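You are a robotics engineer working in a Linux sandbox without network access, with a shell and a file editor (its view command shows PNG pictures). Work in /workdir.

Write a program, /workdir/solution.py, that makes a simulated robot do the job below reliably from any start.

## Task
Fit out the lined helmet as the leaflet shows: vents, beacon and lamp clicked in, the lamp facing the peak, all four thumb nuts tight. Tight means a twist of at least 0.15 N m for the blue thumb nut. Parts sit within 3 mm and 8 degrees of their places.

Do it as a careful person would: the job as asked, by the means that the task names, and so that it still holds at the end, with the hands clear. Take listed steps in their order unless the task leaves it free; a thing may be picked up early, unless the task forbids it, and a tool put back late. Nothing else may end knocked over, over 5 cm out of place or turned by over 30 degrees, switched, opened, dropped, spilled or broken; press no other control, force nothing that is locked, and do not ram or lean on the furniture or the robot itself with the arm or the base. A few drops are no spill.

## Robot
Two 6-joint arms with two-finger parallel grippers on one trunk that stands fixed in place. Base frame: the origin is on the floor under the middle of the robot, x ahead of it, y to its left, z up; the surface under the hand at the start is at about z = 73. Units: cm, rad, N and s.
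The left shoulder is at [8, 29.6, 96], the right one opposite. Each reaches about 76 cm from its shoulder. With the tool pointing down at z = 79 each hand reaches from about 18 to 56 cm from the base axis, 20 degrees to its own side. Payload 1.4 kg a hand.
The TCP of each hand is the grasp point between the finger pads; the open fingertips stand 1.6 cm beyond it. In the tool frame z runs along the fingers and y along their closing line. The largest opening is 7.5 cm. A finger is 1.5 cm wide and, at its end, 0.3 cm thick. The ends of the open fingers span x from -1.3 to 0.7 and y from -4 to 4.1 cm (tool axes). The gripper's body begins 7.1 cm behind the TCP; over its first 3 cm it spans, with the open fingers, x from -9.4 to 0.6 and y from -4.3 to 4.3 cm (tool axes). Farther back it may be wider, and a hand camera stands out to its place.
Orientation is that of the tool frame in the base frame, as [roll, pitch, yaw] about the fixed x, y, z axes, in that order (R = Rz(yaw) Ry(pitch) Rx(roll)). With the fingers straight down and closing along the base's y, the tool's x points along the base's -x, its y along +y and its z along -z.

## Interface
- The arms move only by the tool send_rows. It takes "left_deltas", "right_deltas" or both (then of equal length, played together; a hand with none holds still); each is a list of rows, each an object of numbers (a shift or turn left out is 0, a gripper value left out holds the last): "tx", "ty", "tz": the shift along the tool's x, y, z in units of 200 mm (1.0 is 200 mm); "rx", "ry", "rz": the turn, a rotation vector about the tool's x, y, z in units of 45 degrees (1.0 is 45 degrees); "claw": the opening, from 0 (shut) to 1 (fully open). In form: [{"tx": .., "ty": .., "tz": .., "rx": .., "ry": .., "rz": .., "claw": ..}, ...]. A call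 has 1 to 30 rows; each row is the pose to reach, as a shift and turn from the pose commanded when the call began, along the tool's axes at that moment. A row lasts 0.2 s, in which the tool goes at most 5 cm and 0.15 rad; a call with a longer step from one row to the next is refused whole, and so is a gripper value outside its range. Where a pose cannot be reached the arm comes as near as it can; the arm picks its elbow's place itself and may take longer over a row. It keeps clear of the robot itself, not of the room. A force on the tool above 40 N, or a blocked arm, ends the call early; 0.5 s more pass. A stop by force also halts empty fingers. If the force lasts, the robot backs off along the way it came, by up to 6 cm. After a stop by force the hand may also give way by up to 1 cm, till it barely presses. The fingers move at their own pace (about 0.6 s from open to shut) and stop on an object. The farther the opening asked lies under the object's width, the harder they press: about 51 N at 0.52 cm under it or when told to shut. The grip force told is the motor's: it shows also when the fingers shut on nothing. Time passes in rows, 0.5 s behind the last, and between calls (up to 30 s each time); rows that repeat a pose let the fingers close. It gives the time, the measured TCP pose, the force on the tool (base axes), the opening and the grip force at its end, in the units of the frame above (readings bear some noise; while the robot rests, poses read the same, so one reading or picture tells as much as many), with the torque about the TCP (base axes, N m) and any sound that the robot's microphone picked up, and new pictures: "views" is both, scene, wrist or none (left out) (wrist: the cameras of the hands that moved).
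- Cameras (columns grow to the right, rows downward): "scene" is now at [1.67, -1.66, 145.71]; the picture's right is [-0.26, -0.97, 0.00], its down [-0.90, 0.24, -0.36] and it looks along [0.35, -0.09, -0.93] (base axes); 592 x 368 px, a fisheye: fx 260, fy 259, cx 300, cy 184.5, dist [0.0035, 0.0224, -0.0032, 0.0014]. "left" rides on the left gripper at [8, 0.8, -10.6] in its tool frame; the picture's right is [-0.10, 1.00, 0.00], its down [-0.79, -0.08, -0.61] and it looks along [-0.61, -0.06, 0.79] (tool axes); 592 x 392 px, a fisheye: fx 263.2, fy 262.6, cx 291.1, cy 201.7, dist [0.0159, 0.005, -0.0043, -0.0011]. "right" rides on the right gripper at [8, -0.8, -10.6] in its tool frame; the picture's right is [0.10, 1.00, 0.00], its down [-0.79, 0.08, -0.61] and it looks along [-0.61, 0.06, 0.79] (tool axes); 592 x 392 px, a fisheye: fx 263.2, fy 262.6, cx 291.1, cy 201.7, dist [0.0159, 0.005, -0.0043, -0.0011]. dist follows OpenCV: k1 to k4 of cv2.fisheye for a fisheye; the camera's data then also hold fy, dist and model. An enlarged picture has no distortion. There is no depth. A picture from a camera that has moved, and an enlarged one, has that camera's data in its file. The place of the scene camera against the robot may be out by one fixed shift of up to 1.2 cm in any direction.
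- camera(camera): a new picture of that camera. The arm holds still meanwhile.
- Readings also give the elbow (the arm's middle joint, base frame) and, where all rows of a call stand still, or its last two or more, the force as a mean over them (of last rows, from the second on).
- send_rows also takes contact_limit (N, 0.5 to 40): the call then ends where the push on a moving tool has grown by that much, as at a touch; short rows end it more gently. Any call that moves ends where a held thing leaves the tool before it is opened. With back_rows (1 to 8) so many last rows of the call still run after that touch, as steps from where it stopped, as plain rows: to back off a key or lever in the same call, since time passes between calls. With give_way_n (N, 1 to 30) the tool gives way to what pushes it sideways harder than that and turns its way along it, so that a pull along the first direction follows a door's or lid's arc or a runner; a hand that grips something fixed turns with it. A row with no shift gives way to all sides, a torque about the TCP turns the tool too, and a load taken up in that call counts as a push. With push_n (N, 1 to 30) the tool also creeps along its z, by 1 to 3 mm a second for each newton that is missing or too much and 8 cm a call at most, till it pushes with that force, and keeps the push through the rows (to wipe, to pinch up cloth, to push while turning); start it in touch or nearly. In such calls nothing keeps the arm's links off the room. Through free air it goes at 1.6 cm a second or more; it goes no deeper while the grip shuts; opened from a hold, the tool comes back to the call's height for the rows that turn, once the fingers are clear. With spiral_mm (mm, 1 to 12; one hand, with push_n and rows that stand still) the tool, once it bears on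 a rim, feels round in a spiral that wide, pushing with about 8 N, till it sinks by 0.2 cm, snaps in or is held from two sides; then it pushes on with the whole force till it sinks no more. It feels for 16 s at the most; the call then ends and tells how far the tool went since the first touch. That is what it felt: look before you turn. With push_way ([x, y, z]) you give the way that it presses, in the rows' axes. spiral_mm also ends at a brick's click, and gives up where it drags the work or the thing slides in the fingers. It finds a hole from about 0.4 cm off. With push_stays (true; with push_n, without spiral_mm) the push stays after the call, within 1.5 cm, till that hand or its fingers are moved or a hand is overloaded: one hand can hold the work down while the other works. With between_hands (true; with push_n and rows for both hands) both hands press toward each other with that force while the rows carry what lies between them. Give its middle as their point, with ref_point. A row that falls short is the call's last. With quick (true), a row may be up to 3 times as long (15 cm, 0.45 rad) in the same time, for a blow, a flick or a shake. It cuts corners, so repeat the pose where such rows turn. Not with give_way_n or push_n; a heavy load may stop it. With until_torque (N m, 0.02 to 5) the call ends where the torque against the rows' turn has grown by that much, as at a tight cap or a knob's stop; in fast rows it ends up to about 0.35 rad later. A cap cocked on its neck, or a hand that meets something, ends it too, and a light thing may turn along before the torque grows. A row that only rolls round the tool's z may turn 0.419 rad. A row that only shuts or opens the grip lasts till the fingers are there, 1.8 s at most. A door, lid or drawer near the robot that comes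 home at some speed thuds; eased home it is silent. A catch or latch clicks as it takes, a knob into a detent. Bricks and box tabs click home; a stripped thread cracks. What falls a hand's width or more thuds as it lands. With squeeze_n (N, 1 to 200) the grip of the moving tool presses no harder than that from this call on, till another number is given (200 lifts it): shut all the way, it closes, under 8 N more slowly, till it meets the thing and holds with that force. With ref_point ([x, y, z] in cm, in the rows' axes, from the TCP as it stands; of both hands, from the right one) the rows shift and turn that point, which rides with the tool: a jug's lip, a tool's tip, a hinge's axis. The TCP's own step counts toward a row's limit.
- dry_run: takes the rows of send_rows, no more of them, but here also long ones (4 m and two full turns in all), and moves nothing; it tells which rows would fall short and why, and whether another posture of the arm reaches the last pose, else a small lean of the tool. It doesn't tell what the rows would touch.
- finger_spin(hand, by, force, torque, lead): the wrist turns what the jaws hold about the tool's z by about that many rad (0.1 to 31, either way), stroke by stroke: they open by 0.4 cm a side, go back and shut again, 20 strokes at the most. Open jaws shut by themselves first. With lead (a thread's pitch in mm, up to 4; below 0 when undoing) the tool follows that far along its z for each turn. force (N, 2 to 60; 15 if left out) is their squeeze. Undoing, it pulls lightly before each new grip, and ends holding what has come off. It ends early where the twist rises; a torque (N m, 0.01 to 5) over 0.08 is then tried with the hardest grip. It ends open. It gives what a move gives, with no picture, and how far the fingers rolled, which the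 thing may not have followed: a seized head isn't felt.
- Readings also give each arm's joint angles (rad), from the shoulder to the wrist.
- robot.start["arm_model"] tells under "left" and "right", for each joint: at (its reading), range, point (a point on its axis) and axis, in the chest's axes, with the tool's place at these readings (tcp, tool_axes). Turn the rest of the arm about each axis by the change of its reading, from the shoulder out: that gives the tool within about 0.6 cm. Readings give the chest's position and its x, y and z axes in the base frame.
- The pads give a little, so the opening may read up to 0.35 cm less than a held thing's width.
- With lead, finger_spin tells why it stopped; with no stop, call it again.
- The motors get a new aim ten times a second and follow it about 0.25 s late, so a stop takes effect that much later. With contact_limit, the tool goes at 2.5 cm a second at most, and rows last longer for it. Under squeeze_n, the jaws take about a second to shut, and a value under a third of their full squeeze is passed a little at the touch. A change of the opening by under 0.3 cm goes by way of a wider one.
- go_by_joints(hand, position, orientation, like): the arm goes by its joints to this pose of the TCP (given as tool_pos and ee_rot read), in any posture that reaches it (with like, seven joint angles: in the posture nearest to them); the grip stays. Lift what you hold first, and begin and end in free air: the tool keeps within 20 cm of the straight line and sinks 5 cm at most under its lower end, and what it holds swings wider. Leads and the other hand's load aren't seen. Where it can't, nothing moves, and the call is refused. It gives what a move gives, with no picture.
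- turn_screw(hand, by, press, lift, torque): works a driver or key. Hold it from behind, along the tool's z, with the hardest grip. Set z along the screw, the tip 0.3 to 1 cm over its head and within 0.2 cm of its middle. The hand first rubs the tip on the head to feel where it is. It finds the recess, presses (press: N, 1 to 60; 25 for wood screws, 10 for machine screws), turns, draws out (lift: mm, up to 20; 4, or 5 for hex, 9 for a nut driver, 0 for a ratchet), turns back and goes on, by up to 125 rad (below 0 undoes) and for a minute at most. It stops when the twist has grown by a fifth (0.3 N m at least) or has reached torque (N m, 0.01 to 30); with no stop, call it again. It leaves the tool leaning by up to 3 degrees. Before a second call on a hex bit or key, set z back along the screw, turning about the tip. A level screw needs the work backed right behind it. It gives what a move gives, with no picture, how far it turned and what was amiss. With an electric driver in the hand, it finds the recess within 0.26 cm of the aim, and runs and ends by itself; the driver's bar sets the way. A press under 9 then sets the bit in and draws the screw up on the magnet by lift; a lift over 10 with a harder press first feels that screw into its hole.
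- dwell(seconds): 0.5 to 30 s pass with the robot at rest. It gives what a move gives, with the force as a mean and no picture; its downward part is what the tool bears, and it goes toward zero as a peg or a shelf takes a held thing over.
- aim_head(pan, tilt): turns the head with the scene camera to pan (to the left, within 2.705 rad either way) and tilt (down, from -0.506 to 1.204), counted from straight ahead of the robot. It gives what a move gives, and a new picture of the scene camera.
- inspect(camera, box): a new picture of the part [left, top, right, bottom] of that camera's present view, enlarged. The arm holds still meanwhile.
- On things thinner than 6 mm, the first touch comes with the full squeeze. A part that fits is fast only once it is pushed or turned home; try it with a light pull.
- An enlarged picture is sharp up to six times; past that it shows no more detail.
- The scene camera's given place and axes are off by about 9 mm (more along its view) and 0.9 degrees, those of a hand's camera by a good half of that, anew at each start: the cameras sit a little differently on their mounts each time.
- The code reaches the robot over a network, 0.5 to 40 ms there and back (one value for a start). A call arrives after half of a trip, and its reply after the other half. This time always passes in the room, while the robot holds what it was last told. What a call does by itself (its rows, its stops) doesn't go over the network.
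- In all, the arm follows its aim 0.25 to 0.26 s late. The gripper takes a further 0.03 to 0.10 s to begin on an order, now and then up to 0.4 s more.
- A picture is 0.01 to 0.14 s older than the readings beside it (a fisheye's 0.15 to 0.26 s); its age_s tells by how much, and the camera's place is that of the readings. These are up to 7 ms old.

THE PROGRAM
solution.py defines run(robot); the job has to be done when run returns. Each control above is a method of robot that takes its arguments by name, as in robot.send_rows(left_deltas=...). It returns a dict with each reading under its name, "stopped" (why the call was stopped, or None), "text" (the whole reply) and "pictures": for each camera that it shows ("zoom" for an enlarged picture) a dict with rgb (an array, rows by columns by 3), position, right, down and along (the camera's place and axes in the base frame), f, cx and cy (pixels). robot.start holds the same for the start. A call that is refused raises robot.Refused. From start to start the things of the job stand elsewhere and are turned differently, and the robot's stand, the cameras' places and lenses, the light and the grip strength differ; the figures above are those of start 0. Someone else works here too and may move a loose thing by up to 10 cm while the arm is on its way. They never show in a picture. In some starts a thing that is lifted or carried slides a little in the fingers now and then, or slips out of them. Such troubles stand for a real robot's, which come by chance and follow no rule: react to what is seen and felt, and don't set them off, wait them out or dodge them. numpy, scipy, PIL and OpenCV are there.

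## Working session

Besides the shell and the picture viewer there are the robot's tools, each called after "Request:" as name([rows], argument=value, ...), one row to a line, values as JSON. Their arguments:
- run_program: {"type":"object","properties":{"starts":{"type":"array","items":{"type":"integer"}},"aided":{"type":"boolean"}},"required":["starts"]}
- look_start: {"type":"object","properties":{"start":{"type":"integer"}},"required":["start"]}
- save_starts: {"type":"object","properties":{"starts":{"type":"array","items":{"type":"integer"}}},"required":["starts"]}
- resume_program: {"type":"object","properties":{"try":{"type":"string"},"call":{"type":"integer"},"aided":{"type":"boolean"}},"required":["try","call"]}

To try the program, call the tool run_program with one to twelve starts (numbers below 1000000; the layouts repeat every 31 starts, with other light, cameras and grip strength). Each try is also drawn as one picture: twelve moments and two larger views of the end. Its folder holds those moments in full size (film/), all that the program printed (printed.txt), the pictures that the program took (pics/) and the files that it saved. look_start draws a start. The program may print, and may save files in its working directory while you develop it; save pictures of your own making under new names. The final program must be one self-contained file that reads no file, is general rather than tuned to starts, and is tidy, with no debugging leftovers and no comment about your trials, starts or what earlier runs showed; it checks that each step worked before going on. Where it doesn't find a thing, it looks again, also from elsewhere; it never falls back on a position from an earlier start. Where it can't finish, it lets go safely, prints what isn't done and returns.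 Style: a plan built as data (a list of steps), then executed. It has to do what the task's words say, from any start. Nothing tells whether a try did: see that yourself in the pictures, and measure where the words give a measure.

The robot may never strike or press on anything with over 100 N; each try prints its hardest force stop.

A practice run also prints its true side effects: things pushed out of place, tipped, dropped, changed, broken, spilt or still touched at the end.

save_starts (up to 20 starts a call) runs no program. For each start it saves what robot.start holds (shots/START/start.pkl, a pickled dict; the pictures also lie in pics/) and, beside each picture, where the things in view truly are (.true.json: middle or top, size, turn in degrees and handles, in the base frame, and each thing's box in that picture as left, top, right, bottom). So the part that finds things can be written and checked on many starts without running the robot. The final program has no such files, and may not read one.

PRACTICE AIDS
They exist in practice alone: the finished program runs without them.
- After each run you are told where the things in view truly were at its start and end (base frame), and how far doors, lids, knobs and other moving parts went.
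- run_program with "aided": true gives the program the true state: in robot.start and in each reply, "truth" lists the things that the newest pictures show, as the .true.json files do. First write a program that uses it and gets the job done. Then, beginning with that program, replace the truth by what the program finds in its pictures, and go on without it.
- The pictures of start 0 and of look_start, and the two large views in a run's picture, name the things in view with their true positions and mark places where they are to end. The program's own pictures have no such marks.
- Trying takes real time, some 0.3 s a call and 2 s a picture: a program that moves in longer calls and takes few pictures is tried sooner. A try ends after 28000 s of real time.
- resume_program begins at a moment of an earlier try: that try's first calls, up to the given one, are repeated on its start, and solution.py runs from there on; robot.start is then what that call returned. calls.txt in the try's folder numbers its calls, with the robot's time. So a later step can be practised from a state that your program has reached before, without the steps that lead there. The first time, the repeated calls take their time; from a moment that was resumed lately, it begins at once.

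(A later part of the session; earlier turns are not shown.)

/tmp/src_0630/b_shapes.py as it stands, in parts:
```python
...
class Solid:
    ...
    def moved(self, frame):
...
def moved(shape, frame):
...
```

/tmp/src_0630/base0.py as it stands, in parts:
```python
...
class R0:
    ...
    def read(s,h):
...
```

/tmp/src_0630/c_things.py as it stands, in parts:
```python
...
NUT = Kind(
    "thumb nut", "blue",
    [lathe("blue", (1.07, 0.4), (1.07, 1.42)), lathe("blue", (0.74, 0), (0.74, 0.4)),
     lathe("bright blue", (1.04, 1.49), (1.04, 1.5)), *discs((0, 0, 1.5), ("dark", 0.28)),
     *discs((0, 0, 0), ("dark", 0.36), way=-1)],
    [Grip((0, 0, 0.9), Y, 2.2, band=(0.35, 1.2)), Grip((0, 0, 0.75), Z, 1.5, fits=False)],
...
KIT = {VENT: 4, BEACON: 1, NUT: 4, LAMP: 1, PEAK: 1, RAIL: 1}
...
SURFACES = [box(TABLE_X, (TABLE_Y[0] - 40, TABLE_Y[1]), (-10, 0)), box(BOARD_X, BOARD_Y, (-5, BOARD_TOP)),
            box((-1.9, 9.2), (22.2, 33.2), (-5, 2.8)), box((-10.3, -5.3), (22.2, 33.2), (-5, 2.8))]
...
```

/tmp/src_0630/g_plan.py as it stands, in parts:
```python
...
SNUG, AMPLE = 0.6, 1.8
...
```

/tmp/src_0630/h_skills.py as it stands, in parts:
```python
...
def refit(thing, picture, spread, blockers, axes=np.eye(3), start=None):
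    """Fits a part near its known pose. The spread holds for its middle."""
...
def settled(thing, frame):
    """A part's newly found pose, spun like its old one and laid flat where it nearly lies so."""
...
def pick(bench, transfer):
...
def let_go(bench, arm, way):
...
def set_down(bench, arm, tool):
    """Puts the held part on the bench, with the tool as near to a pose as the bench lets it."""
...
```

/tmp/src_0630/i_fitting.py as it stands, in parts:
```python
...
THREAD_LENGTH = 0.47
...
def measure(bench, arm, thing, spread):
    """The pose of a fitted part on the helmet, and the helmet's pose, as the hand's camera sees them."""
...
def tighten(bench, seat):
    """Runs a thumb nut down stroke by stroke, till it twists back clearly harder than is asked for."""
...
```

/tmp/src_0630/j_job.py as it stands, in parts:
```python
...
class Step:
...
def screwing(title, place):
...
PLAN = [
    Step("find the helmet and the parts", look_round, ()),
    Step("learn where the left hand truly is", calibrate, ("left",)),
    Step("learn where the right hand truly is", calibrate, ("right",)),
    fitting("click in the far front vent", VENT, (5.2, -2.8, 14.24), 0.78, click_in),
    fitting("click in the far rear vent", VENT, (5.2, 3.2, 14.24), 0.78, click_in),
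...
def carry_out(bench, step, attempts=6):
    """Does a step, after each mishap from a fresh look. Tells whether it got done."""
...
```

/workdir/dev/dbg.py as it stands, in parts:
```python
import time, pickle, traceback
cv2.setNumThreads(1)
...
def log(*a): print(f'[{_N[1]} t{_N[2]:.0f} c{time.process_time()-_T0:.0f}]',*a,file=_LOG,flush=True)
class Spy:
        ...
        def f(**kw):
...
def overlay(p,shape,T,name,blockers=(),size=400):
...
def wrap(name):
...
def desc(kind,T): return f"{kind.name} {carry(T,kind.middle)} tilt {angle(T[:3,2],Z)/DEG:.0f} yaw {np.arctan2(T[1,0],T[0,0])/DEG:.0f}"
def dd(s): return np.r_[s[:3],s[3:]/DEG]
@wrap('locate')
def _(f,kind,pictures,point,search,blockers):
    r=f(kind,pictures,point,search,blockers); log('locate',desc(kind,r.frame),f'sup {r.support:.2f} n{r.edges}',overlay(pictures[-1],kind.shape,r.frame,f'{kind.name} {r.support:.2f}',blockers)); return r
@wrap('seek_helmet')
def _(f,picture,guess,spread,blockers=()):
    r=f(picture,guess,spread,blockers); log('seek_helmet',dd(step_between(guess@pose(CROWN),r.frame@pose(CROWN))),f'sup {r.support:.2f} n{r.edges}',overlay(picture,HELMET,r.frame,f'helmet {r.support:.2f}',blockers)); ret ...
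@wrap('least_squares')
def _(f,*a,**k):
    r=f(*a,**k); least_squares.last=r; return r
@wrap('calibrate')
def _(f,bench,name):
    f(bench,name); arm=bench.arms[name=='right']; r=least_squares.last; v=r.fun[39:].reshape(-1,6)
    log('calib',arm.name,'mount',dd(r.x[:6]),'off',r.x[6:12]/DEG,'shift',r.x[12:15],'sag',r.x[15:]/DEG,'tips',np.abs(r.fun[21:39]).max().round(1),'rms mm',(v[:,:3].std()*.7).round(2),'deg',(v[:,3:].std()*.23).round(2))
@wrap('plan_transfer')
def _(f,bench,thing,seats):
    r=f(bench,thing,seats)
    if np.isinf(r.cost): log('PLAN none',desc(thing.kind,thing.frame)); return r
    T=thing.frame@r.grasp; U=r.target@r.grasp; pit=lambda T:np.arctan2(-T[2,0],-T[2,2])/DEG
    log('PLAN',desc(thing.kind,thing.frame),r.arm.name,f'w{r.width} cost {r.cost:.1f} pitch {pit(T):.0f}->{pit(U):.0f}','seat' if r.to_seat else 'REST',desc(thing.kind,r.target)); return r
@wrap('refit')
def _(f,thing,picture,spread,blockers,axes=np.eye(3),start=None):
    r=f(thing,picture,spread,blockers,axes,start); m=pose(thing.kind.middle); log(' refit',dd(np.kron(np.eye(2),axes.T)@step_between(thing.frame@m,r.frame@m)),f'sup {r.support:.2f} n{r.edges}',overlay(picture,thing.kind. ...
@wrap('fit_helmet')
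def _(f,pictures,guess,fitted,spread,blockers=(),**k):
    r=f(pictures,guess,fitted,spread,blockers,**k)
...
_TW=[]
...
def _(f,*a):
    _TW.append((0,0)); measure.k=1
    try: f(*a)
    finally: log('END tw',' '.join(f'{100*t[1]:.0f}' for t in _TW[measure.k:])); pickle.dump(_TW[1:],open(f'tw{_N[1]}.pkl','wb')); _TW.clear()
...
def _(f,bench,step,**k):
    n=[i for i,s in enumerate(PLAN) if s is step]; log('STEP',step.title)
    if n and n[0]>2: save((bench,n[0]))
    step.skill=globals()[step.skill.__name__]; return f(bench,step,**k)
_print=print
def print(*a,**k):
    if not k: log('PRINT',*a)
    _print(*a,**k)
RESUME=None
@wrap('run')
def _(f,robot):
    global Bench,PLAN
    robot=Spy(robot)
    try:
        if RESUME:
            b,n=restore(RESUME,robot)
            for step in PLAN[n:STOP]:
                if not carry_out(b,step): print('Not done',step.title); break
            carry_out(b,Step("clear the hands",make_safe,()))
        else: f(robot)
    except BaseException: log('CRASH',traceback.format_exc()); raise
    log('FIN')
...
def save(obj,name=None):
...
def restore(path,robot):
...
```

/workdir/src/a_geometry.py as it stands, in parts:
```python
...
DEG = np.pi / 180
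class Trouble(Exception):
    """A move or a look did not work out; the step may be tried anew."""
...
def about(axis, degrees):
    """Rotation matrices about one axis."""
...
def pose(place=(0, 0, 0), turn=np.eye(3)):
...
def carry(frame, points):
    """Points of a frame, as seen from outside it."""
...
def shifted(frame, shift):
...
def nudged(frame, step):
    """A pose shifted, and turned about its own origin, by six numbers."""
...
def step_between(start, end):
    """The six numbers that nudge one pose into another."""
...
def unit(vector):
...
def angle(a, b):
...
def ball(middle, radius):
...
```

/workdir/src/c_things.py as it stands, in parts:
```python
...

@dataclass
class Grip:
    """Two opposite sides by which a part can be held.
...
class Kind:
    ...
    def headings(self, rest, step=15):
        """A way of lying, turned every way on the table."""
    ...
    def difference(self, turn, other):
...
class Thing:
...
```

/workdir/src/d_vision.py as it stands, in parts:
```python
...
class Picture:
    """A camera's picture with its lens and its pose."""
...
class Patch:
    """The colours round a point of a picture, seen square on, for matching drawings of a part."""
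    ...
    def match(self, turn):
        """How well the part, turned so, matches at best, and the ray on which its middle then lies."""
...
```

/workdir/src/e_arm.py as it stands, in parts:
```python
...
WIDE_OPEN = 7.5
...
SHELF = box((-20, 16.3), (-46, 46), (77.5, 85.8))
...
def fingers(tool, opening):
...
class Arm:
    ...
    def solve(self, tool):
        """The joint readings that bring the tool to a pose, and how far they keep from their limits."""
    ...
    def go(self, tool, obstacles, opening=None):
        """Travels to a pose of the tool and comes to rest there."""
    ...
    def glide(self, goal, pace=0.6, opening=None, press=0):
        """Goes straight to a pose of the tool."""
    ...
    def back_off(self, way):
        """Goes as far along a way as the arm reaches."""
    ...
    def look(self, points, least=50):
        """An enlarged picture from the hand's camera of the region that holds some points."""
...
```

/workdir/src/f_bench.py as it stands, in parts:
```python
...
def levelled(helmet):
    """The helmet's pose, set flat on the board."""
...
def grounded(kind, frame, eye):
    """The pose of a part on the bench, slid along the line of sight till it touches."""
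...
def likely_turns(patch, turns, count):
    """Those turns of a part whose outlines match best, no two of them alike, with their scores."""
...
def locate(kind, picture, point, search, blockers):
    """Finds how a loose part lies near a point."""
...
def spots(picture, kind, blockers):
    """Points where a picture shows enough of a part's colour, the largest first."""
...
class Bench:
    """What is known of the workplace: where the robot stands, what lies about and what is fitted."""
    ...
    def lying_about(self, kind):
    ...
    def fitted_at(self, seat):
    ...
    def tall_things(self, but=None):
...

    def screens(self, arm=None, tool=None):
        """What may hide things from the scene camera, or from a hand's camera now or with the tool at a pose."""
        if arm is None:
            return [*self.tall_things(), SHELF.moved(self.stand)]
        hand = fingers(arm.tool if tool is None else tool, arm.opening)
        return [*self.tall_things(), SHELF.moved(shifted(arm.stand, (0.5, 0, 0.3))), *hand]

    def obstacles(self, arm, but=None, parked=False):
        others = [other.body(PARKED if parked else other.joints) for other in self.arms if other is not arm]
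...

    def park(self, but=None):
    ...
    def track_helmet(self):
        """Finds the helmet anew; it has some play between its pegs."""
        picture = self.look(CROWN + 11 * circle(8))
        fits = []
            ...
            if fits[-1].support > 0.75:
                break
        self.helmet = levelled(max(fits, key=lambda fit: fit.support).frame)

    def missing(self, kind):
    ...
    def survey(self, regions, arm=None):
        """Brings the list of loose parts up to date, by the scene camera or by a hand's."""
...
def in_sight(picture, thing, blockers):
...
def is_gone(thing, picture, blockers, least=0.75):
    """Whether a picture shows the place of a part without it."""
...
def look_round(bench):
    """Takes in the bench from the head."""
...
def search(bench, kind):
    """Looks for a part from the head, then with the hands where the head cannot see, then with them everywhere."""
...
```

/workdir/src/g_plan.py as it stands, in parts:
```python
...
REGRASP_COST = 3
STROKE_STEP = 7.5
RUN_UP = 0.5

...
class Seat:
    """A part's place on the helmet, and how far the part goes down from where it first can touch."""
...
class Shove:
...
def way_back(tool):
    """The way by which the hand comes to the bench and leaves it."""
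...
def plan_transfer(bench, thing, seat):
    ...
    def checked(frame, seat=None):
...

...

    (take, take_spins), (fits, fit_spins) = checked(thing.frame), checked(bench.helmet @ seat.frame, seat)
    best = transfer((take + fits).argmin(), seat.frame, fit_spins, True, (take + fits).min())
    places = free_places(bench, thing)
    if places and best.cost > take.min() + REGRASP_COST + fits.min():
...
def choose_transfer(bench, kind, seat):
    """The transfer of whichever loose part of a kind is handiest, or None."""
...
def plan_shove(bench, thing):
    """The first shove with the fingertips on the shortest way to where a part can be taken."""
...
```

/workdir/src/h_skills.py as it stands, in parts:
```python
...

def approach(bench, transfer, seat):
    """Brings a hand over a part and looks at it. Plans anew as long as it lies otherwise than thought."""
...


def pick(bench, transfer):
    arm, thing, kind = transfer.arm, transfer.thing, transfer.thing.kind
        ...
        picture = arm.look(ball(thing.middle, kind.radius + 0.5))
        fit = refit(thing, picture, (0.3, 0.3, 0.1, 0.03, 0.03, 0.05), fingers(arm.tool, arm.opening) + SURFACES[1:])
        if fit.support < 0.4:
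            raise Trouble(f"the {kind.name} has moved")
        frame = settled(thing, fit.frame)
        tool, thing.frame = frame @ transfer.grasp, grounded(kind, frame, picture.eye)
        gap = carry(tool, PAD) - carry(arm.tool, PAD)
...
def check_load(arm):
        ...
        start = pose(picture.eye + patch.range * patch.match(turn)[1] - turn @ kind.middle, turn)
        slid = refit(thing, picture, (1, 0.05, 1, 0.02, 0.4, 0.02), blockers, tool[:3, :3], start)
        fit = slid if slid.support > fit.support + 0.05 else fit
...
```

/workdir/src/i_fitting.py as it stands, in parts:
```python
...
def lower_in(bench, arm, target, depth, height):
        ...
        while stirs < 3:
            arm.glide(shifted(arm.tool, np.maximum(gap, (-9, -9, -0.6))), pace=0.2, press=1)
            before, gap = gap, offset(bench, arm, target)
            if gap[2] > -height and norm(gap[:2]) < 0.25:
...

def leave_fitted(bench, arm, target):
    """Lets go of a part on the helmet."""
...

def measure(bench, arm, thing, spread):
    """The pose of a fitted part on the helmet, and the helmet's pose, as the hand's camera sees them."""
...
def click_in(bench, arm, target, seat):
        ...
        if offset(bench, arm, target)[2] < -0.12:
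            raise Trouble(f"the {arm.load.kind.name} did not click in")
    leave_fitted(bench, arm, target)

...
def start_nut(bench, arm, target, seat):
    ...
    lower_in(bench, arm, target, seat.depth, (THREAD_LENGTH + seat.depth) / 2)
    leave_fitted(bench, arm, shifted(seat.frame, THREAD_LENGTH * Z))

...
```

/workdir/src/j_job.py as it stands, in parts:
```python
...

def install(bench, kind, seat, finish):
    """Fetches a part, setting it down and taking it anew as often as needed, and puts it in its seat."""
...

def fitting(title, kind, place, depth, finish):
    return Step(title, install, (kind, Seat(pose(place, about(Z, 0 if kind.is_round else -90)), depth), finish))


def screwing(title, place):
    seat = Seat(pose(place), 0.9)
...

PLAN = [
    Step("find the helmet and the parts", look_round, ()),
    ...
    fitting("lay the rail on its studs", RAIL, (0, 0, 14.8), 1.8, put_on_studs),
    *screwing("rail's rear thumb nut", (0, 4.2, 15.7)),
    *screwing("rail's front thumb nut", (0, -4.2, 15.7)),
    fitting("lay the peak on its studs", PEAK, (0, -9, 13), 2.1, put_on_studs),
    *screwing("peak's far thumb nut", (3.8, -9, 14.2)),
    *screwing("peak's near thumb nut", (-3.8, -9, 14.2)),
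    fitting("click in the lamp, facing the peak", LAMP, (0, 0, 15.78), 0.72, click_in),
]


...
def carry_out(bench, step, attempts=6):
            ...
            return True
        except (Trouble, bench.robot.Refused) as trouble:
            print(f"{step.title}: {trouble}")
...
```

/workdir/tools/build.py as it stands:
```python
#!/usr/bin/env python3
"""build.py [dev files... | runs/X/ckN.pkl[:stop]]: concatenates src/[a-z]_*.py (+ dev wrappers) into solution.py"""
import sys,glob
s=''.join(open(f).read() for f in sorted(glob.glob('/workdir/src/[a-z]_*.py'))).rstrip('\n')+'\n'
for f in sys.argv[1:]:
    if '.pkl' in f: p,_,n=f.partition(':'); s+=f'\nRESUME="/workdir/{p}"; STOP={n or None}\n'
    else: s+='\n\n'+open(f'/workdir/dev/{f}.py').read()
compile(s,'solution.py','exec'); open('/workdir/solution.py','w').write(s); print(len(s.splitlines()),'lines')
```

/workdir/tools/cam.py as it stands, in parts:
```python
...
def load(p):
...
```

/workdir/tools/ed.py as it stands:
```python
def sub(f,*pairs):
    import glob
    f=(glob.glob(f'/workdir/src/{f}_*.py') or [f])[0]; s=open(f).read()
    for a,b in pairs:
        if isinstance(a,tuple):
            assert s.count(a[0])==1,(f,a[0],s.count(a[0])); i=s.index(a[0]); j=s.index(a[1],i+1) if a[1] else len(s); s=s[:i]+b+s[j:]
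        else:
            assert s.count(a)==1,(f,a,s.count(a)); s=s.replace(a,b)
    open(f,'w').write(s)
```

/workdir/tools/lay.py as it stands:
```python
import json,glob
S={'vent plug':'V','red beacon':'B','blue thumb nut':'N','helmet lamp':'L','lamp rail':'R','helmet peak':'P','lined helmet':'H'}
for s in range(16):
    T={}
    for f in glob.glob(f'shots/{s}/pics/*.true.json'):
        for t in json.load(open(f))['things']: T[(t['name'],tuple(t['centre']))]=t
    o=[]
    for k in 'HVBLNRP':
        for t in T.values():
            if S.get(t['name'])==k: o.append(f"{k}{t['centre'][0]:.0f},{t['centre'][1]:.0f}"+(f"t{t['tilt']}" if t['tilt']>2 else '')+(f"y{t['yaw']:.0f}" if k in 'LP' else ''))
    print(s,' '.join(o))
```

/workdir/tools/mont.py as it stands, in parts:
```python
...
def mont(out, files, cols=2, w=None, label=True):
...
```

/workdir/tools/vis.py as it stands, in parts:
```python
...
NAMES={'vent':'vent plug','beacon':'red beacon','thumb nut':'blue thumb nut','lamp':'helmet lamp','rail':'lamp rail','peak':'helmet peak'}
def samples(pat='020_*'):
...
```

```bash
cd /workdir && cat > /tmp/e1.py <<'EOF'
import sys; sys.path.insert(0,'tools')
from ed import sub
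sub('h',
(('def approach(bench','def pick(bench'),'''def vantage(bench, arm, thing, tool, opening):
    """A pose of the tool, as near to a given one as may be, from which the hand's camera sees a part."""
    spread = np.outer(np.linspace(0, 1, 900), np.repeat([5, 0.5], 3))
    tools = nudged(tool, np.random.default_rng(4).normal(0, spread))
    q, slack = arm.solve(tools)
    room = arm.room(q, opening, bench.obstacles(arm), 1)
    for other in tools[(slack > 0.04) & (room >= room[0])]:
        if in_sight(Picture(arm.lens, other @ arm.mount), thing, bench.screens(arm, other, opening)):
            return other
    return tool


def watch(bench, arm, thing, tool, opening):
    """Brings a hand near a pose and looks at a part from there. Gives the step to how it truly lies."""
    bench.park(but=arm)
    arm.go(vantage(bench, arm, thing, tool, opening), bench.obstacles(arm), opening)
    picture = arm.look(ball(thing.middle, thing.kind.radius + 1.5))
    fit = locate(thing.kind, picture, thing.middle, 1.5, bench.screens(arm))
    if fit.support < 0.45:
        bench.loose.remove(thing)
        bench.survey([ball(thing.middle, 13)], arm)
        return np.full(6, np.inf)
    before, thing.frame = thing.frame, grounded(thing.kind, settled(thing, fit.frame), picture.eye)
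    return step_between(before, thing.frame)


def shove(bench, thing):
    """Pushes a part some way toward where it can be taken, if it lies where it was thought to."""
    push = plan_shove(bench, thing)
    arm, lift = push.arm, 3 * way_back(push.tool)
    step = watch(bench, arm, thing, shifted(push.tool, lift), push.opening)
    if norm(step[:3]) < 0.2 and norm(step[3:]) < 8 * DEG:
        arm.go(shifted(push.tool, lift), bench.obstacles(arm))
        arm.glide(push.tool, pace=0.4)
        arm.glide(shifted(push.tool, push.way), pace=0.15)
        arm.back_off(-RUN_UP * unit(push.way))
        arm.back_off(lift)
        thing.frame = shifted(thing.frame, push.way - RUN_UP * unit(push.way))


def approach(bench, transfer):
    """Brings a hand over a part and looks at it. Tells whether the grasp that was planned will do."""
    arm, thing, opening = transfer.arm, transfer.thing, transfer.width + AMPLE
    tool = thing.frame @ transfer.grasp
    lift = 4 * way_back(tool)
    step = watch(bench, arm, thing, shifted(tool, lift), opening)
    tool = thing.frame @ transfer.grasp
    q, slack = arm.solve(shifted(tool, np.outer([0, 0.5], lift)))
    room = arm.room(q, transfer.width + SNUG, bench.obstacles(arm, but=thing), 0.5, caution=3)
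    if norm(step[:3]) > 0.8 or norm(step[3:]) > 8 * DEG or slack.min() < 0.045 or room.min() < 0.05:
        return False
    if norm(step_between(arm.tool, shifted(tool, lift)) * np.repeat([1, 10], 3)) > 2:
        arm.go(shifted(tool, lift / 2), bench.obstacles(arm))
    return True


'''),
('''        fit = refit(thing, picture, (0.3, 0.3, 0.1, 0.03, 0.03, 0.05), fingers(arm.tool, arm.opening) + SURFACES[1:])
        if fit.support < 0.4:
            raise Trouble(f"the {kind.name} has moved")
        frame = settled(thing, fit.frame)
''','''        fit = refit(thing, picture, (0.3, 0.3, 0.1, 0.03, 0.03, 0.05), bench.screens(arm) + SURFACES[1:])
        is_hidden = fit.edges < 20
        if fit.support < 0.4 and not is_hidden:
            raise Trouble(f"the {kind.name} has moved")
        frame = thing.frame if is_hidden else settled(thing, fit.frame)
'''),
('(1, 0.05, 1, 0.02, 0.4, 0.02)','(1, 0.1, 1, 0.06, 0.4, 0.06)'),
)
sub('f',
(('    def screens(self','    def obstacles'),'''    def screens(self, arm=None, tool=None, opening=WIDE_OPEN):
        """What may hide things from the scene camera, or from a hand's camera now or with the tool at a pose."""
        if arm is None:
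            return [*self.tall_things(), SHELF.moved(self.stand)]
        hand = fingers(arm.tool, arm.opening) if tool is None else fingers(tool, opening)
        return [*self.tall_things(), SHELF.moved(shifted(arm.stand, (0.5, 0, 0.3))), *hand]

'''),
('''        """Finds the helmet anew; it has some play between its pegs."""''','''        """Finds the helmet anew, for it has some play between its pegs, and notes which parts are still on it."""'''),
('''        self.helmet = levelled(max(fits, key=lambda fit: fit.support).frame)
''','''        helmet = max(fits, key=lambda fit: fit.support).frame
        self.helmet = levelled(helmet)
        self.fitted = [thing for thing in self.fitted if thing.kind.colour == "white"
                       or not is_gone(Thing(thing.kind, helmet @ thing.frame), picture, self.tall_things(but=thing), 0.5)]
'''))
sub('g',
('''    (take, take_spins), (fits, fit_spins) = checked(thing.frame), checked(bench.helmet @ seat.frame, seat)
    best = transfer((take + fits).argmin(), seat.frame, fit_spins, True, (take + fits).min())
''','''    take, take_spins = checked(thing.frame)
    for target in nudged(seat.frame, np.outer(SEAT_LEANS, np.r_[0, 0, 0, Y])):
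        fits, fit_spins = checked(bench.helmet @ target, seat)
        if np.isfinite(fits).sum() > 2:
            break
    best = transfer((take + fits).argmin(), target, fit_spins, True, (take + fits).min())
'''),
('STROKE_STEP = 7.5\n','SEAT_LEANS = np.radians([0, -2, -4, -6, -8])\nSTROKE_STEP = 7.5\n'))
sub('i',
(('def leave_fitted','def measure'),'''def leave_fitted(bench, arm, frame, play):
    """Lets go of a part on the helmet and checks that it stays so near to a pose. If not, it counts as loose."""
    thing = Thing(arm.load.kind, frame)
    let_go(bench, arm, 2.5 * Z)
    bench.fitted.append(thing)
    seen, helmet = measure(bench, arm, thing, (0.2, 0.2, 0.1, 0.05, 0.05, 0.05))
    if norm((seen - frame)[:3, 3]) > play or thing.kind.difference(seen[:3, :3], frame[:3, :3]) > 12 * DEG:
        bench.fitted.remove(thing)
        bench.loose.append(Thing(thing.kind, helmet @ seen))
        raise Trouble(f"the {thing.kind.name} does not sit right")


'''),
('''            raise Trouble(f"the {arm.load.kind.name} did not click in")
    leave_fitted(bench, arm, target)''','''            raise Trouble(f"the {arm.load.kind.name} did not click in")
    leave_fitted(bench, arm, seat.frame, 0.35)'''),
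('''press=1)
    leave_fitted(bench, arm, target)''','''press=1)
    leave_fitted(bench, arm, seat.frame, 0.6)'''),
('leave_fitted(bench, arm, shifted(seat.frame, THREAD_LENGTH * Z))','leave_fitted(bench, arm, shifted(seat.frame, THREAD_LENGTH * Z), 0.6)'),
)
sub('j',
(('def install(bench','@dataclass\nclass Step'),'''def fetch(bench, kind, seat):
    """Takes up a part for a seat, after seeking it or shoving it within reach if need be."""
    for _ in range(24):
        if not bench.lying_about(kind):
            search(bench, kind)
        transfer = choose_transfer(bench, kind, seat)
        if transfer is None:
            shove(bench, bench.lying_about(kind)[0])
        elif approach(bench, transfer):
            pick(bench, transfer)
            return transfer
    raise Trouble(f"no hand can take the {kind.name}")


def install(bench, kind, seat, finish):
    """Fetches a part, setting it down and taking it anew as often as needed, and puts it in its seat."""
    for _ in range(6):
        transfer = fetch(bench, kind, seat)
        arm = transfer.arm
        if transfer.to_seat:
            over = shifted(bench.helmet @ transfer.target, (seat.depth + 1.1) * Z)
            arm.go(over @ inv(arm.load.frame), bench.obstacles(arm))
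            return finish(bench, arm, transfer.target, seat)
        set_down(bench, arm, transfer.target @ inv(arm.load.frame))
    raise Trouble(f"the {kind.name} could not be brought into a grasp that fits")


def fit_part(bench, kind, seat, finish):
    if not bench.fitted_at(seat):
        install(bench, kind, seat, finish)
    if kind is NUT:
        tighten(bench, seat)


def check_over(bench):
    """Looks at the finished helmet and fits again whatever has come off."""
    look_round(bench)
    for step in PLAN:
        if step.skill is fit_part and not bench.fitted_at(step.details[1]):
            fit_part(bench, *step.details)


'''),
(('def fitting(title','PLAN = ['),'''def fitting(title, kind, place, depth, finish):
    return Step(title, fit_part, (kind, Seat(pose(place, about(Z, 0 if kind.is_round else -90)), depth), finish))


'''),
('''    *screwing("rail's rear thumb nut", (0, 4.2, 15.7)),
    *screwing("rail's front thumb nut", (0, -4.2, 15.7)),
''','''    fitting("screw the rail's rear thumb nut tight", NUT, (0, 4.2, 15.7), 0.9, start_nut),
    fitting("screw the rail's front thumb nut tight", NUT, (0, -4.2, 15.7), 0.9, start_nut),
'''),
('''    *screwing("peak's far thumb nut", (3.8, -9, 14.2)),
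    *screwing("peak's near thumb nut", (-3.8, -9, 14.2)),
''','''    fitting("screw the peak's far thumb nut tight", NUT, (3.8, -9, 14.2), 0.9, start_nut),
    fitting("screw the peak's near thumb nut tight", NUT, (-3.8, -9, 14.2), 0.9, start_nut),
'''),
('''0.72, click_in),
]''','''0.72, click_in),
    Step("check that every part is in its place", check_over, ()),
]'''),
('except (Trouble, bench.robot.Refused) as trouble:','except Exception as trouble:'),
)
sub('dev/dbg.py',
(("@wrap('locate')","@wrap('seek_helmet')"),'''@wrap('locate')
def _(f,kind,picture,point,search,blockers):
    r=f(kind,picture,point,search,blockers); log('locate',desc(kind,r.frame),f'sup {r.support:.2f} n{r.edges}',overlay(picture,kind.shape,r.frame,f'{kind.name} {r.support:.2f}',blockers)); return r
@wrap('is_gone')
def _(f,thing,picture,blockers,least=.75):
    r=f(thing,picture,blockers,least)
    if in_sight(picture,thing,blockers): log(' still',thing.kind.name,thing.middle,least,round(Patch(picture, thing.kind, thing.middle, 0.5, blockers).match(thing.frame[:3, :3])[0],2),'GONE' if r else '')
    return r
@wrap('plan_shove')
def _(f,bench,thing):
    r=f(bench,thing); log('SHOVE',desc(thing.kind,thing.frame),r.arm.name,r.way,r.opening,f'cost {r.cost:.1f}'); return r
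@wrap('search')
def _(f,bench,kind):
    log('SEARCH',kind.name); return f(bench,kind)
@wrap('vantage')
def _(f,bench,arm,thing,tool,opening):
    r=f(bench,arm,thing,tool,opening)
    if r is tool or norm(r-tool)>1e-6: log(' vantage','NONE' if r is tool else dd(step_between(tool,r)))
    return r
@wrap('fetch')
def _(f,bench,*a):
    save((bench,_STEP[0])); return f(bench,*a)
_STEP=[0]
'''),
("    if n and n[0]>2: save((bench,n[0]))\n    step.skill=globals()[step.skill.__name__]; return f(bench,step,**k)","    if n and n[0]>2: save((bench,n[0])); _STEP[0]=n[0]\n    if step.skill.__name__=='calibrate': step.skill=calibrate\n    return f(bench,step,**k)"),
("    if not k: log('PRINT',*a)\n","    if not k: log('PRINT',*a)\n    if not k and sys.exc_info()[0] not in (None,Trouble): log('CRASH',traceback.format_exc())\n"),
("import time, pickle, traceback","import time, pickle, traceback, sys"),
("    _TW.append((0,0)); measure.k=1\n","    save((a[0],_STEP[0])); _TW.append((0,0)); measure.k=1\n"),
)
EOF
python3 /tmp/e1.py && python3 tools/build.py dbg && python3 tools/lint.py; python3 tools/lay.py 2>&1 | cut -c1-220 | head -20
```

```text
2105 lines
10 long lines
0 H42,10 V26,42 V41,50 V45,28 V53,48 B57,18 L21,25t90y-119 N24,-33 N47,-11 N23,6 N51,-7 R43,-32t9 P48,-18y-90
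1 H52,-5 V35,20 V69,7 V49,33 B49,27t42 L50,13y164 N32,-44 N38,-9 N32,-9 N34,-33 R44,-53 P60,-34y-169
2 H48,-5 V55,33 V64,-1 V64,17 V64,29t180 B34,21t90 L32,7y8 N26,-37 N32,-25 N31,-16 R38,-45 P50,-38y-178
3 H48,0 V34,27 V27,4t180 V37,21t54 B36,38 L30,22y-171 N28,-2 N27,-33 N44,-41t90 R33,-15 P52,-28y-90
4 H48,5 V46,43 V32,11 V39,41 V31,29 B41,22 L33,21y-46 N46,-34 N42,-36 N34,-6 N33,-40 R28,-14t14 P39,-20y-6
5 H48,10 V44,38 V30,30 V44,27 V27,15 B33,22 L60,45y23 N32,-26 N46,-8 N28,-21 N53,-8 R39,-38 P52,-18y-90
6 H42,-5 V39,26t54 V53,31 V32,26t15 V25,-6 B58,17 L30,34y-57 N42,-40 N30,-27 N37,-28 N24,-22t48 R44,-31 P30,-50y52
7 H48,5 V63,36 V30,17 V39,42t90 B54,46t100 L35,32y10 N32,-30 N40,-12 N29,-36 N40,-22 R52,-41 P52,-20y162
8 H42,-5 V31,24 V27,5 V45,30 V58,27 B31,14 L44,12y-171 N28,-12 N25,-47t90 N31,-51 N29,-46t90 R46,-44 P48,-33y-90
9 H52,5 V45,26t54 V36,30 V44,41 B73,38t90 L32,17y-15 N38,-7 N33,-33 N46,-33 N36,-37 R54,-35t15 P55,-21y-46
10 H42,-5 V44,33 V55,29 V28,8 V29,27 B30,34t90 L52,14y-12 N25,-46 N46,-43 N32,-46 N35,-25 R22,-13 P47,-32y157
11 V45,40 V70,19t180 V70,33t90 V49,24 B51,39 L40,24y74 N44,-18 N36,-18 N39,-12 R44,-41t11 P57,-36y-13
12 H38,-10 V52,21 V51,-16 V21,10 V52,1 B66,14t158 L20,15y-69 N18,-42 N36,-49 N19,-53 N21,-27 R32,-39 P43,-37y-167
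13 H38,10 V24,34 V22,39 V45,28 V37,30 B21,45 L53,42y-86 N17,3 N17,-28 N21,-18 N37,-32 R26,-29 P44,-10y-93
14 H58,-10 V69,20 V55,13t90 V74,-1 V50,8 B54,25 L36,-7t90y-87 N46,-39 N48,-48 N42,-24 N61,-46 R39,-44t14 P62,-38y-90
15 H38,0 V23,26 V27,40 V23,35 B36,38 L31,20y88 N24,-10 N42,-22 N37,-24 N23,-16 R32,-42t9 P43,-35y-158
```

```bash
cd /workdir && cat tools/vis.py /tmp/feat.py /tmp/show.py | cut -c1-260; cat dev/t9.py | cut -c1-220 | head -30; ls dev
```

```text
exec(open('/workdir/tools/off.py').read())
cv2.setNumThreads(1)
NAMES={'vent':'vent plug','beacon':'red beacon','thumb nut':'blue thumb nut','lamp':'helmet lamp','rail':'lamp rail','peak':'helmet peak'}
def samples(pat='020_*'):
    for f in sorted(glob.glob(f'/workdir/runs/{pat}/samples.pkl')):
        S,tiles=restore(f)
        for i,s in enumerate(S):
            s['id']=f"{f.split('start')[1].split('/')[0]}.{i}"; k=s['kind']
            T=[t for t in (s['truth'] or []) if t['name']==NAMES[k.name] and norm(carry(s['stand'],t['centre'])[:2]-s['point'][:2])<max(2.5,.8*k.radius)]
            s['t']=T[0] if T else None; yield s
def wrong(s,F):
    t,k=s['t'],s['kind']; e=abs(angle(F[:3,2],Z)/DEG-t['tilt'])
    if not k.is_round and t['tilt']<30: m=180 if k is RAIL else 360; e=max(e,abs((np.arctan2(F[1,0],F[0,0])/DEG-t['yaw']+m/2)%m-m/2))
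    return e
def crop(p,shape,T,txt,blockers=(),size=200):
    c=p.project(carry(T,np.concatenate([s.points for s in shape]))); k=size/(np.ptp(c,axis=0).max()*1.4+20); c=(c.min(0)+c.max(0))/2
    im=cv2.warpAffine(p.rgb,np.c_[np.eye(2)*k,size/2-k*c],(size,size),flags=cv2.INTER_CUBIC)
    for x in (p.project(outline(moved(shape,T),p,blockers)[0])-c)*k+size/2: cv2.circle(im,tuple(int(v) for v in (x*8).round()),7,(0,255,0),-1,cv2.LINE_AA,3)
    cv2.putText(im,txt,(2,12),0,.42,(255,0,255),1); return im
exec(open('/workdir/tools/vis.py').read())
out={}
for n,s in enumerate(samples()):
    if n%2!=int(sys.argv[1]) or s['point'][2]<0: continue
    r=locate(s['kind'],s['pictures'][-1],s['point'],s['search'],s['blockers']+moved(TRUNK[:1],s['stand'])); out[s['id']]=(r.frame,r.support,r.edges)
pickle.dump(out,open(f'/tmp/feat{sys.argv[1]}.pkl','wb'))
exec(open('/workdir/tools/vis.py').read())
D={**pickle.load(open('/tmp/feat0.pkl','rb')),**pickle.load(open('/tmp/feat1.pkl','rb'))}; A=[]; P={};N={}
for s in samples():
    if s['id'] not in D: continue
    F,sup,n=D[s['id']]; k=s['kind']; z=carry(F,k.middle)[2]
    im=lambda:crop(s['pictures'][-1],k.shape,F,f"{s['id']} {sup:.2f} t{angle(F[:3,2],Z)/DEG:.0f} {s['t']['tilt'] if s['t'] else 'N'} z{z:.0f}",s['blockers'])
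    if z<-1: continue
    (P if s['t'] else N).setdefault((k.name,len(s['pictures'])),[]).append(sup)
    if s['t'] and (wrong(s,F)>6 or sup<.55) or not s['t'] and .33<sup<.8: A.append(im())
for k in P: print(k,np.sort(P[k])[:4],np.sort(N.get(k,[]))[-4:])
mont('/tmp/m.png',A[:24],8,label=False)
def run(robot):
    robot=Spy(robot); b=Bench(robot); S=[]
    @wrap('locate')
    def _(f,kind,pictures,point,search,blockers):
        S.append(dict(kind=kind,pictures=pictures,point=point,search=search,blockers=blockers,truth=robot.last.get('truth'),stand=b.stand)); return f(kind,pictures,point,search,blockers)
    @wrap('spots')
    def _(f,picture,kind,background):
        if kind is VENT: tiles.append((picture,background,robot.truth))
        return f(picture,kind,background)
    tiles=[]
    for step in PLAN[:3]:
        if not carry_out(b,step): return
    save((b,3))
    for k in KIT:
        s=[s.details[1] for s in PLAN[3:] if s.details[0] is k][0]
        for t in b.lying_about(k):
            try:
                if t.middle[2]<0: continue
                tr=plan_transfer(b,t,s)
                if np.isfinite(tr.cost):
                    arm,tool=tr.arm,t.frame@tr.grasp; tool=shifted(tool,4*way_back(tool)); w=tr.width+AMPLE
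                else:
                    arm=b.arms[int(t.middle[1]<0)]; q,_=viewpoints(arm,t.middle,b.obstacles(arm,parked=True),(20,35),3)
                    if not len(q): continue
                    tool=arm.tool_at(q[0]); w=7.5
                b.park(but=arm); arm.go(tool,b.obstacles(arm),w)
                p=arm.look(ball(t.middle,k.radius+1.5))
                S.append(dict(kind=k,pictures=[t.picture,p],point=t.middle,search=1.5,blockers=b.tall_things()+fingers(arm.tool,arm.opening),truth=robot.last.get('truth'),stand=b.stand))
            except (Trouble,robot.Refused) as e: log('PRINT',e)
    b.park(); save((S,tiles),'samples.pkl')
dbg.py
t1.py
t2.py
t3.py
t4.py
t5.py
t6.py
t7.py
t8.py
t9.py
```

```bash
cd /workdir && export OMP_NUM_THREADS=1 && (time (python3 /tmp/feat.py 0 & python3 /tmp/feat.py 1; wait)) 2>&1 | tail -5; python3 /tmp/show.py
cat > /tmp/sp.py <<'EOF'
exec(open('/workdir/tools/vis.py').read())
for f in sorted(glob.glob('/workdir/runs/020_*/samples.pkl')):
    S,tiles=restore(f); b=restore(sorted(glob.glob(f.replace('samples','ck*')))[0])[0]; o=[]; t0=time.time()
    for k in KIT:
        P=[p for t in tiles[:3] for p in spots(t[0],k,b.screens())]
        T={tuple(t['centre']) for x in tiles[:3] for t in x[2] if t['name']==NAMES[k.name]}
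        T=[carry(b.stand,t) for t in T]
        miss=[t.round(0) for t in T if not any(norm((p-t)[:2])<max(1.5,.9*k.radius) and p[2]<10 for p in P)]
        o.append(f'{k.name[0]}{len(P)}/{len(T)}'+(str(miss).replace('array','') if miss else ''))
    print(f[18:25],*o,f'{time.time()-t0:.0f}s')
EOF
python3 /tmp/sp.py
```

```text
real	3m6.411s
user	6m0.566s
sys	0m3.017s
('vent', 1) [0.75 0.88 0.88 0.89] [0.98]
('beacon', 1) [0.74 0.85 0.85 0.86] [0.85]
('thumb nut', 1) [0.53 0.78 0.79 0.86] []
('lamp', 1) [0.78 0.83 0.83 0.84] [0.97]
('peak', 1) [0.82 0.84 0.84 0.84] [0.23 0.24 0.24 0.68]
('rail', 1) [0.86 0.87 0.88 0.89] [0.28 0.3  0.31 0.33]
('vent', 2) [0.4  0.75 0.78 0.93] []
('beacon', 2) [0.81 0.82 0.82 0.84] []
('thumb nut', 2) [0.69 0.7  0.72 0.74] [0.]
('lamp', 2) [0.75 0.81 0.86 0.86] [0.96]
('peak', 2) [0.05 0.07 0.75 0.8 ] []
('rail', 2) [0.81 0.83 0.84 0.84] []
start31 v5/4 b4/1[([15.,  7.,  1.])] t6/4 l7/1 p6/1 r8/1 0s
start33 v6/4 b2/1 t14/4 l4/1 p7/1 r7/1 0s
start34 v7/4[([-20.,   2.,   1.]), ([-9., 19.,  2.]), ([16., 29.,  1.])] b1/1[([-11.,  36.,   2.])] t6/3[([-20., -35.,   1.]), ([-19.,  -4.,   1.])] l3/1 p12/1 r12/1 0s
start35 v7/4 b2/1 t8/4 l4/1 p10/1 r11/1 0s
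start36 v8/4[([-18.,  22.,   3.]), ([-21.,   7.,   2.]), ([-4., 30.,  3.]), ([-4., 19.,  3.])] b2/1[([-15.,  14.,   4.])] t6/4[([  5., -16.,   3.]), ([ -1., -16.,   3.]), ([-15., -34.,   3.]), ([-19., -30.,   2.])] l1/1[([11., 38.,  4.])] p8/1 r11/1 0s
start37 v5/4[([-17.,  -2.,   2.]), ([-10.,  29.,   2.]), ([11., 34.,  2.]), ([-3., 30.,  2.])] b2/1[([17., 21.,  1.])] t11/4[([ -1., -37.,   1.])] l4/1 p10/1 r10/1 0s
start39 v6/4[([17., 32.,  0.]), ([-10.,  29.,   1.]), ([-14.,  10.,   1.])] b2/1 t7/4[([-16., -42.,   0.])] l5/1 p13/1 r14/1 0s
start40 v8/4[([-9., 21.,  2.]), ([-19.,  25.,   1.]), ([-10.,  36.,   1.]), ([12., 22.,  0.])] b2/1[([19., 34.,  1.])] t7/4[([ -8., -37.,   1.]), ([-21., -38.,  -0.]), ([-18., -42.,  -0.]), ([-16., -12.,   1.])] l3/1 p6/1 r8/1 0s
start41 v6/4[([ 2., 36.,  1.]), ([12., 32.,  3.])] b1/1[([-12.,  38.,   2.])] t6/4[([-18., -42.,   1.]), ([  3., -40.,   2.]), ([-11., -43.,   1.])] l5/1 p15/1 r16/1 0s
start43 v9/4[([14., -7.,  1.]), ([15., 29.,  1.]), ([15.,  9.,  1.])] b2/1[([29., 23.,  1.])] t13/4[([-20., -33.,   0.])] l6/1 p10/1 r10/1 0s
start44 v7/4 b2/1 t3/4[([-21.,  -6.,  -0.]), ([-22., -38.,  -0.])] l3/1 p7/1 r8/1 0s
start45 v10/4 b2/1 t15/4 l2/1 p13/1 r13/1 0s
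```

```bash
cd /workdir && export OMP_NUM_THREADS=1 && sed -i 's/max(1.5,.9\*k.radius)/max(3.5,1.2*k.radius)/' /tmp/sp.py && python3 /tmp/sp.py
```

```text
start31 v5/4 b4/1 t6/4 l7/1 p6/1 r8/1 0s
start33 v6/4 b2/1 t14/4 l4/1 p7/1 r7/1 0s
start34 v7/4 b1/1 t6/3 l3/1 p12/1 r12/1 0s
start35 v7/4 b2/1 t8/4 l4/1 p10/1 r11/1 0s
start36 v8/4 b2/1 t6/4 l1/1 p8/1 r11/1 0s
start37 v5/4 b2/1 t11/4 l4/1 p10/1 r10/1 0s
start39 v6/4 b2/1 t7/4 l5/1 p13/1 r14/1 0s
start40 v8/4 b2/1 t7/4 l3/1 p6/1 r8/1 0s
start41 v6/4 b1/1 t6/4 l5/1 p15/1 r16/1 0s
start43 v9/4[([14., -7.,  1.])] b2/1 t13/4[([-20., -33.,   0.])] l6/1 p10/1 r10/1 0s
start44 v7/4 b2/1 t3/4[([-21.,  -6.,  -0.]), ([-22., -38.,  -0.])] l3/1 p7/1 r8/1 0s
start45 v10/4 b2/1 t15/4 l2/1 p13/1 r13/1 0s
```

View /tmp/m.png

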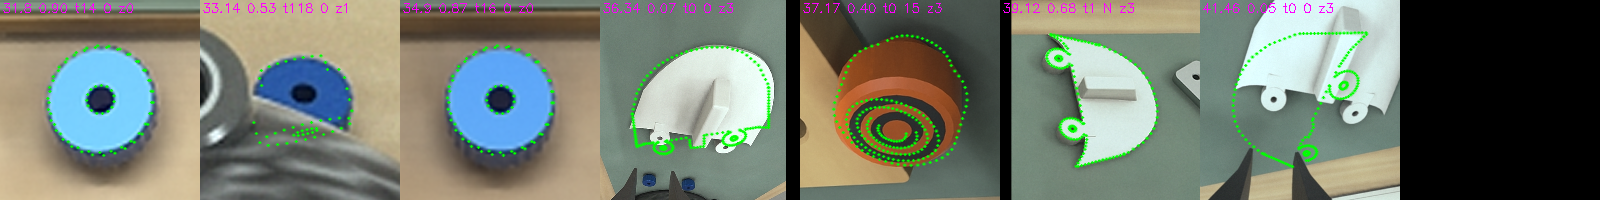

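```bash
cd /workdir && export OMP_NUM_THREADS=1 && cat > /tmp/b.py <<'EOF'
exec(open('/workdir/tools/vis.py').read())
_f=fit_edges
def fit_edges(shape,guess,*a,**k):
    r=_f(shape,guess,*a,**k); print(guess[:3,3],round(angle(guess[:3,2],Z)/DEG),a[1][3],'->',r.frame[:3,3],round(angle(r.frame[:3,2],Z)/DEG),round(r.support,2),r.edges); return r
A=[]
for s in samples('020_start37'):
    if s['id']=='37.17':
        print(s['point'],s['pictures'][-1].eye,carry(s['stand'],s['t']['centre']))
        r=locate(s['kind'],s['pictures'][-1],s['point'],s['search'],s['blockers'])
        mont('/tmp/m.png',[p.rgb for p in s['pictures']],2,400,label=False)
EOF
python3 /tmp/b.py
```

```text
[-11.21  30.39   2.89] [-20.07  19.85  13.03] [-10.39  29.28   1.72]
[-10.78  31.42   2.16] 0 0.012 -> [-11.29  30.88   2.6 ] 0 0.4 194
[-10.94  31.22   2.34] 54 0.012 -> [-11.1   31.12   2.36] 54 0.53 61
[-11.1   31.17   2.5 ] 90 0.012 -> [-11.34  30.98   2.68] 90 0.59 64
[-11.    31.04   2.5 ] 90 0.012 -> [-11.01  31.05   2.42] 89 0.64 64
[-10.67  31.34   2.5 ] 90 0.012 -> [-10.89  31.05   2.77] 90 0.26 204
[-10.94  31.49   2.5 ] 90 0.012 -> [-11.34  31.01   2.89] 90 0.26 180
[-10.84  31.02   2.5 ] 90 0.012 -> [-11.11  30.84   2.65] 90 0.54 68
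[-10.33  31.95   2.16] 180 0.012 -> [-11.08  31.17   2.83] 180 0.49 64
[-11.13  31.28   2.5 ] 90 0.012 -> [-11.33  31.01   2.66] 90 0.58 62
[-11.08  31.01   2.72] 120 0.15 -> [-11.23  30.96   2.76] 117 0.72 54
[-11.13  31.24   2.72] 120 0.15 -> [-11.42  30.96   2.95] 121 0.6 69
[-10.68  31.37   2.57] 152 0.15 -> [-11.05  30.88   2.95] 143 0.67 66
```

View /tmp/m.png

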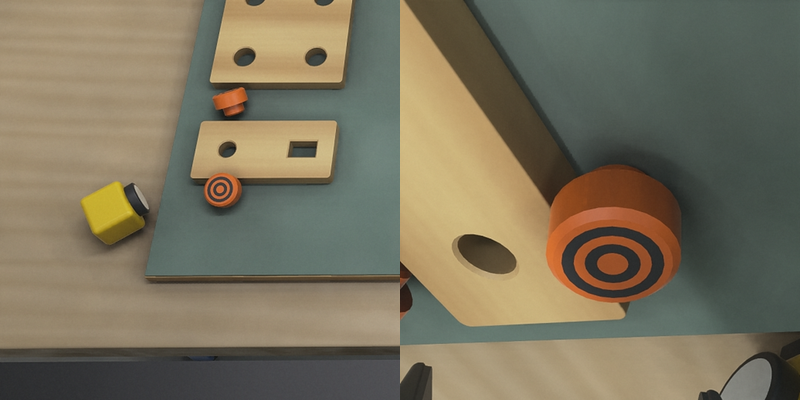

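```bash
cd /workdir && export OMP_NUM_THREADS=1 && cat > /tmp/e1.py <<'EOF'
import sys; sys.path.insert(0,'tools')
from ed import sub
sub('c',("self.leaning = [turn for lean in [rests[0], *leans] for turn in self.headings(lean)]","self.leaning = [self.headings(lean) for lean in [rests[0], *leans]]"))
sub('f',("for guess in likely_turns(patch, kind.leaning, 3)]","for turns in kind.leaning for guess in likely_turns(patch, turns, 1)]"))
EOF
python3 /tmp/e1.py; (time (python3 /tmp/feat.py 0 & python3 /tmp/feat.py 1; wait)) 2>&1 | tail -5; python3 /tmp/show.py
```

```text
real	3m14.162s
user	6m12.151s
sys	0m2.778s
('vent', 1) [0.77 0.88 0.88 0.89] [0.98]
('beacon', 1) [0.74 0.85 0.85 0.86] [0.85]
('thumb nut', 1) [0.47 0.78 0.79 0.86] []
('lamp', 1) [0.78 0.83 0.83 0.84] [0.97]
('peak', 1) [0.82 0.84 0.84 0.84] [0.23 0.24 0.24 0.68]
('rail', 1) [0.87 0.88 0.88 0.89] [0.28 0.28 0.29 0.33]
('vent', 2) [0.75 0.78 0.93 0.95] []
('beacon', 2) [0.81 0.82 0.83 0.84] []
('thumb nut', 2) [0.69 0.7  0.74 0.76] [0.]
('lamp', 2) [0.75 0.81 0.86 0.87] [0.96]
('peak', 2) [0.05 0.07 0.75 0.8 ] []
('rail', 2) [0.81 0.83 0.84 0.84] []
```

View /tmp/m.png

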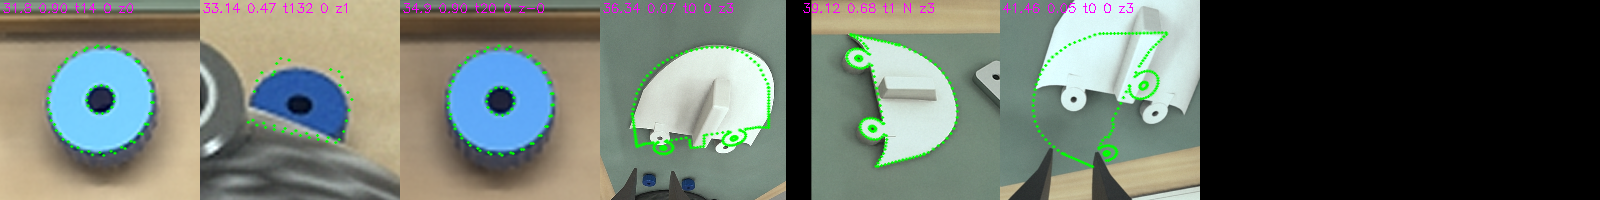

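```bash
cd /workdir && cat > /tmp/e1.py <<'EOF'
import sys; sys.path.insert(0,'tools')
from ed import sub
sub('dev/dbg.py',(("        if RESUME:","    except BaseException"),'''        b,n=restore(RESUME,robot) if RESUME else (Bench(robot),0); skip=[]
        for k,step in list(enumerate(PLAN))[n:STOP]:
            if k not in skip and not carry_out(b,step,attempts=4):
                print('NOT DONE',step.title); skip+={8:[9,10,14],11:[12,13]}.get(k,[])+[15]
                if k<3: break
                carry_out(b,Step("clear the hands",make_safe,()))
        carry_out(b,Step("clear the hands",make_safe,()))
'''),("RESUME=None","RESUME=STOP=None"),("    _print(*a,**k)","    if k or 'NOT DONE' in a: _print(*a,**k)"))
EOF
python3 /tmp/e1.py; python3 tools/build.py dbg; cp -r src /tmp/src_0700
```

```text
2106 lines
```

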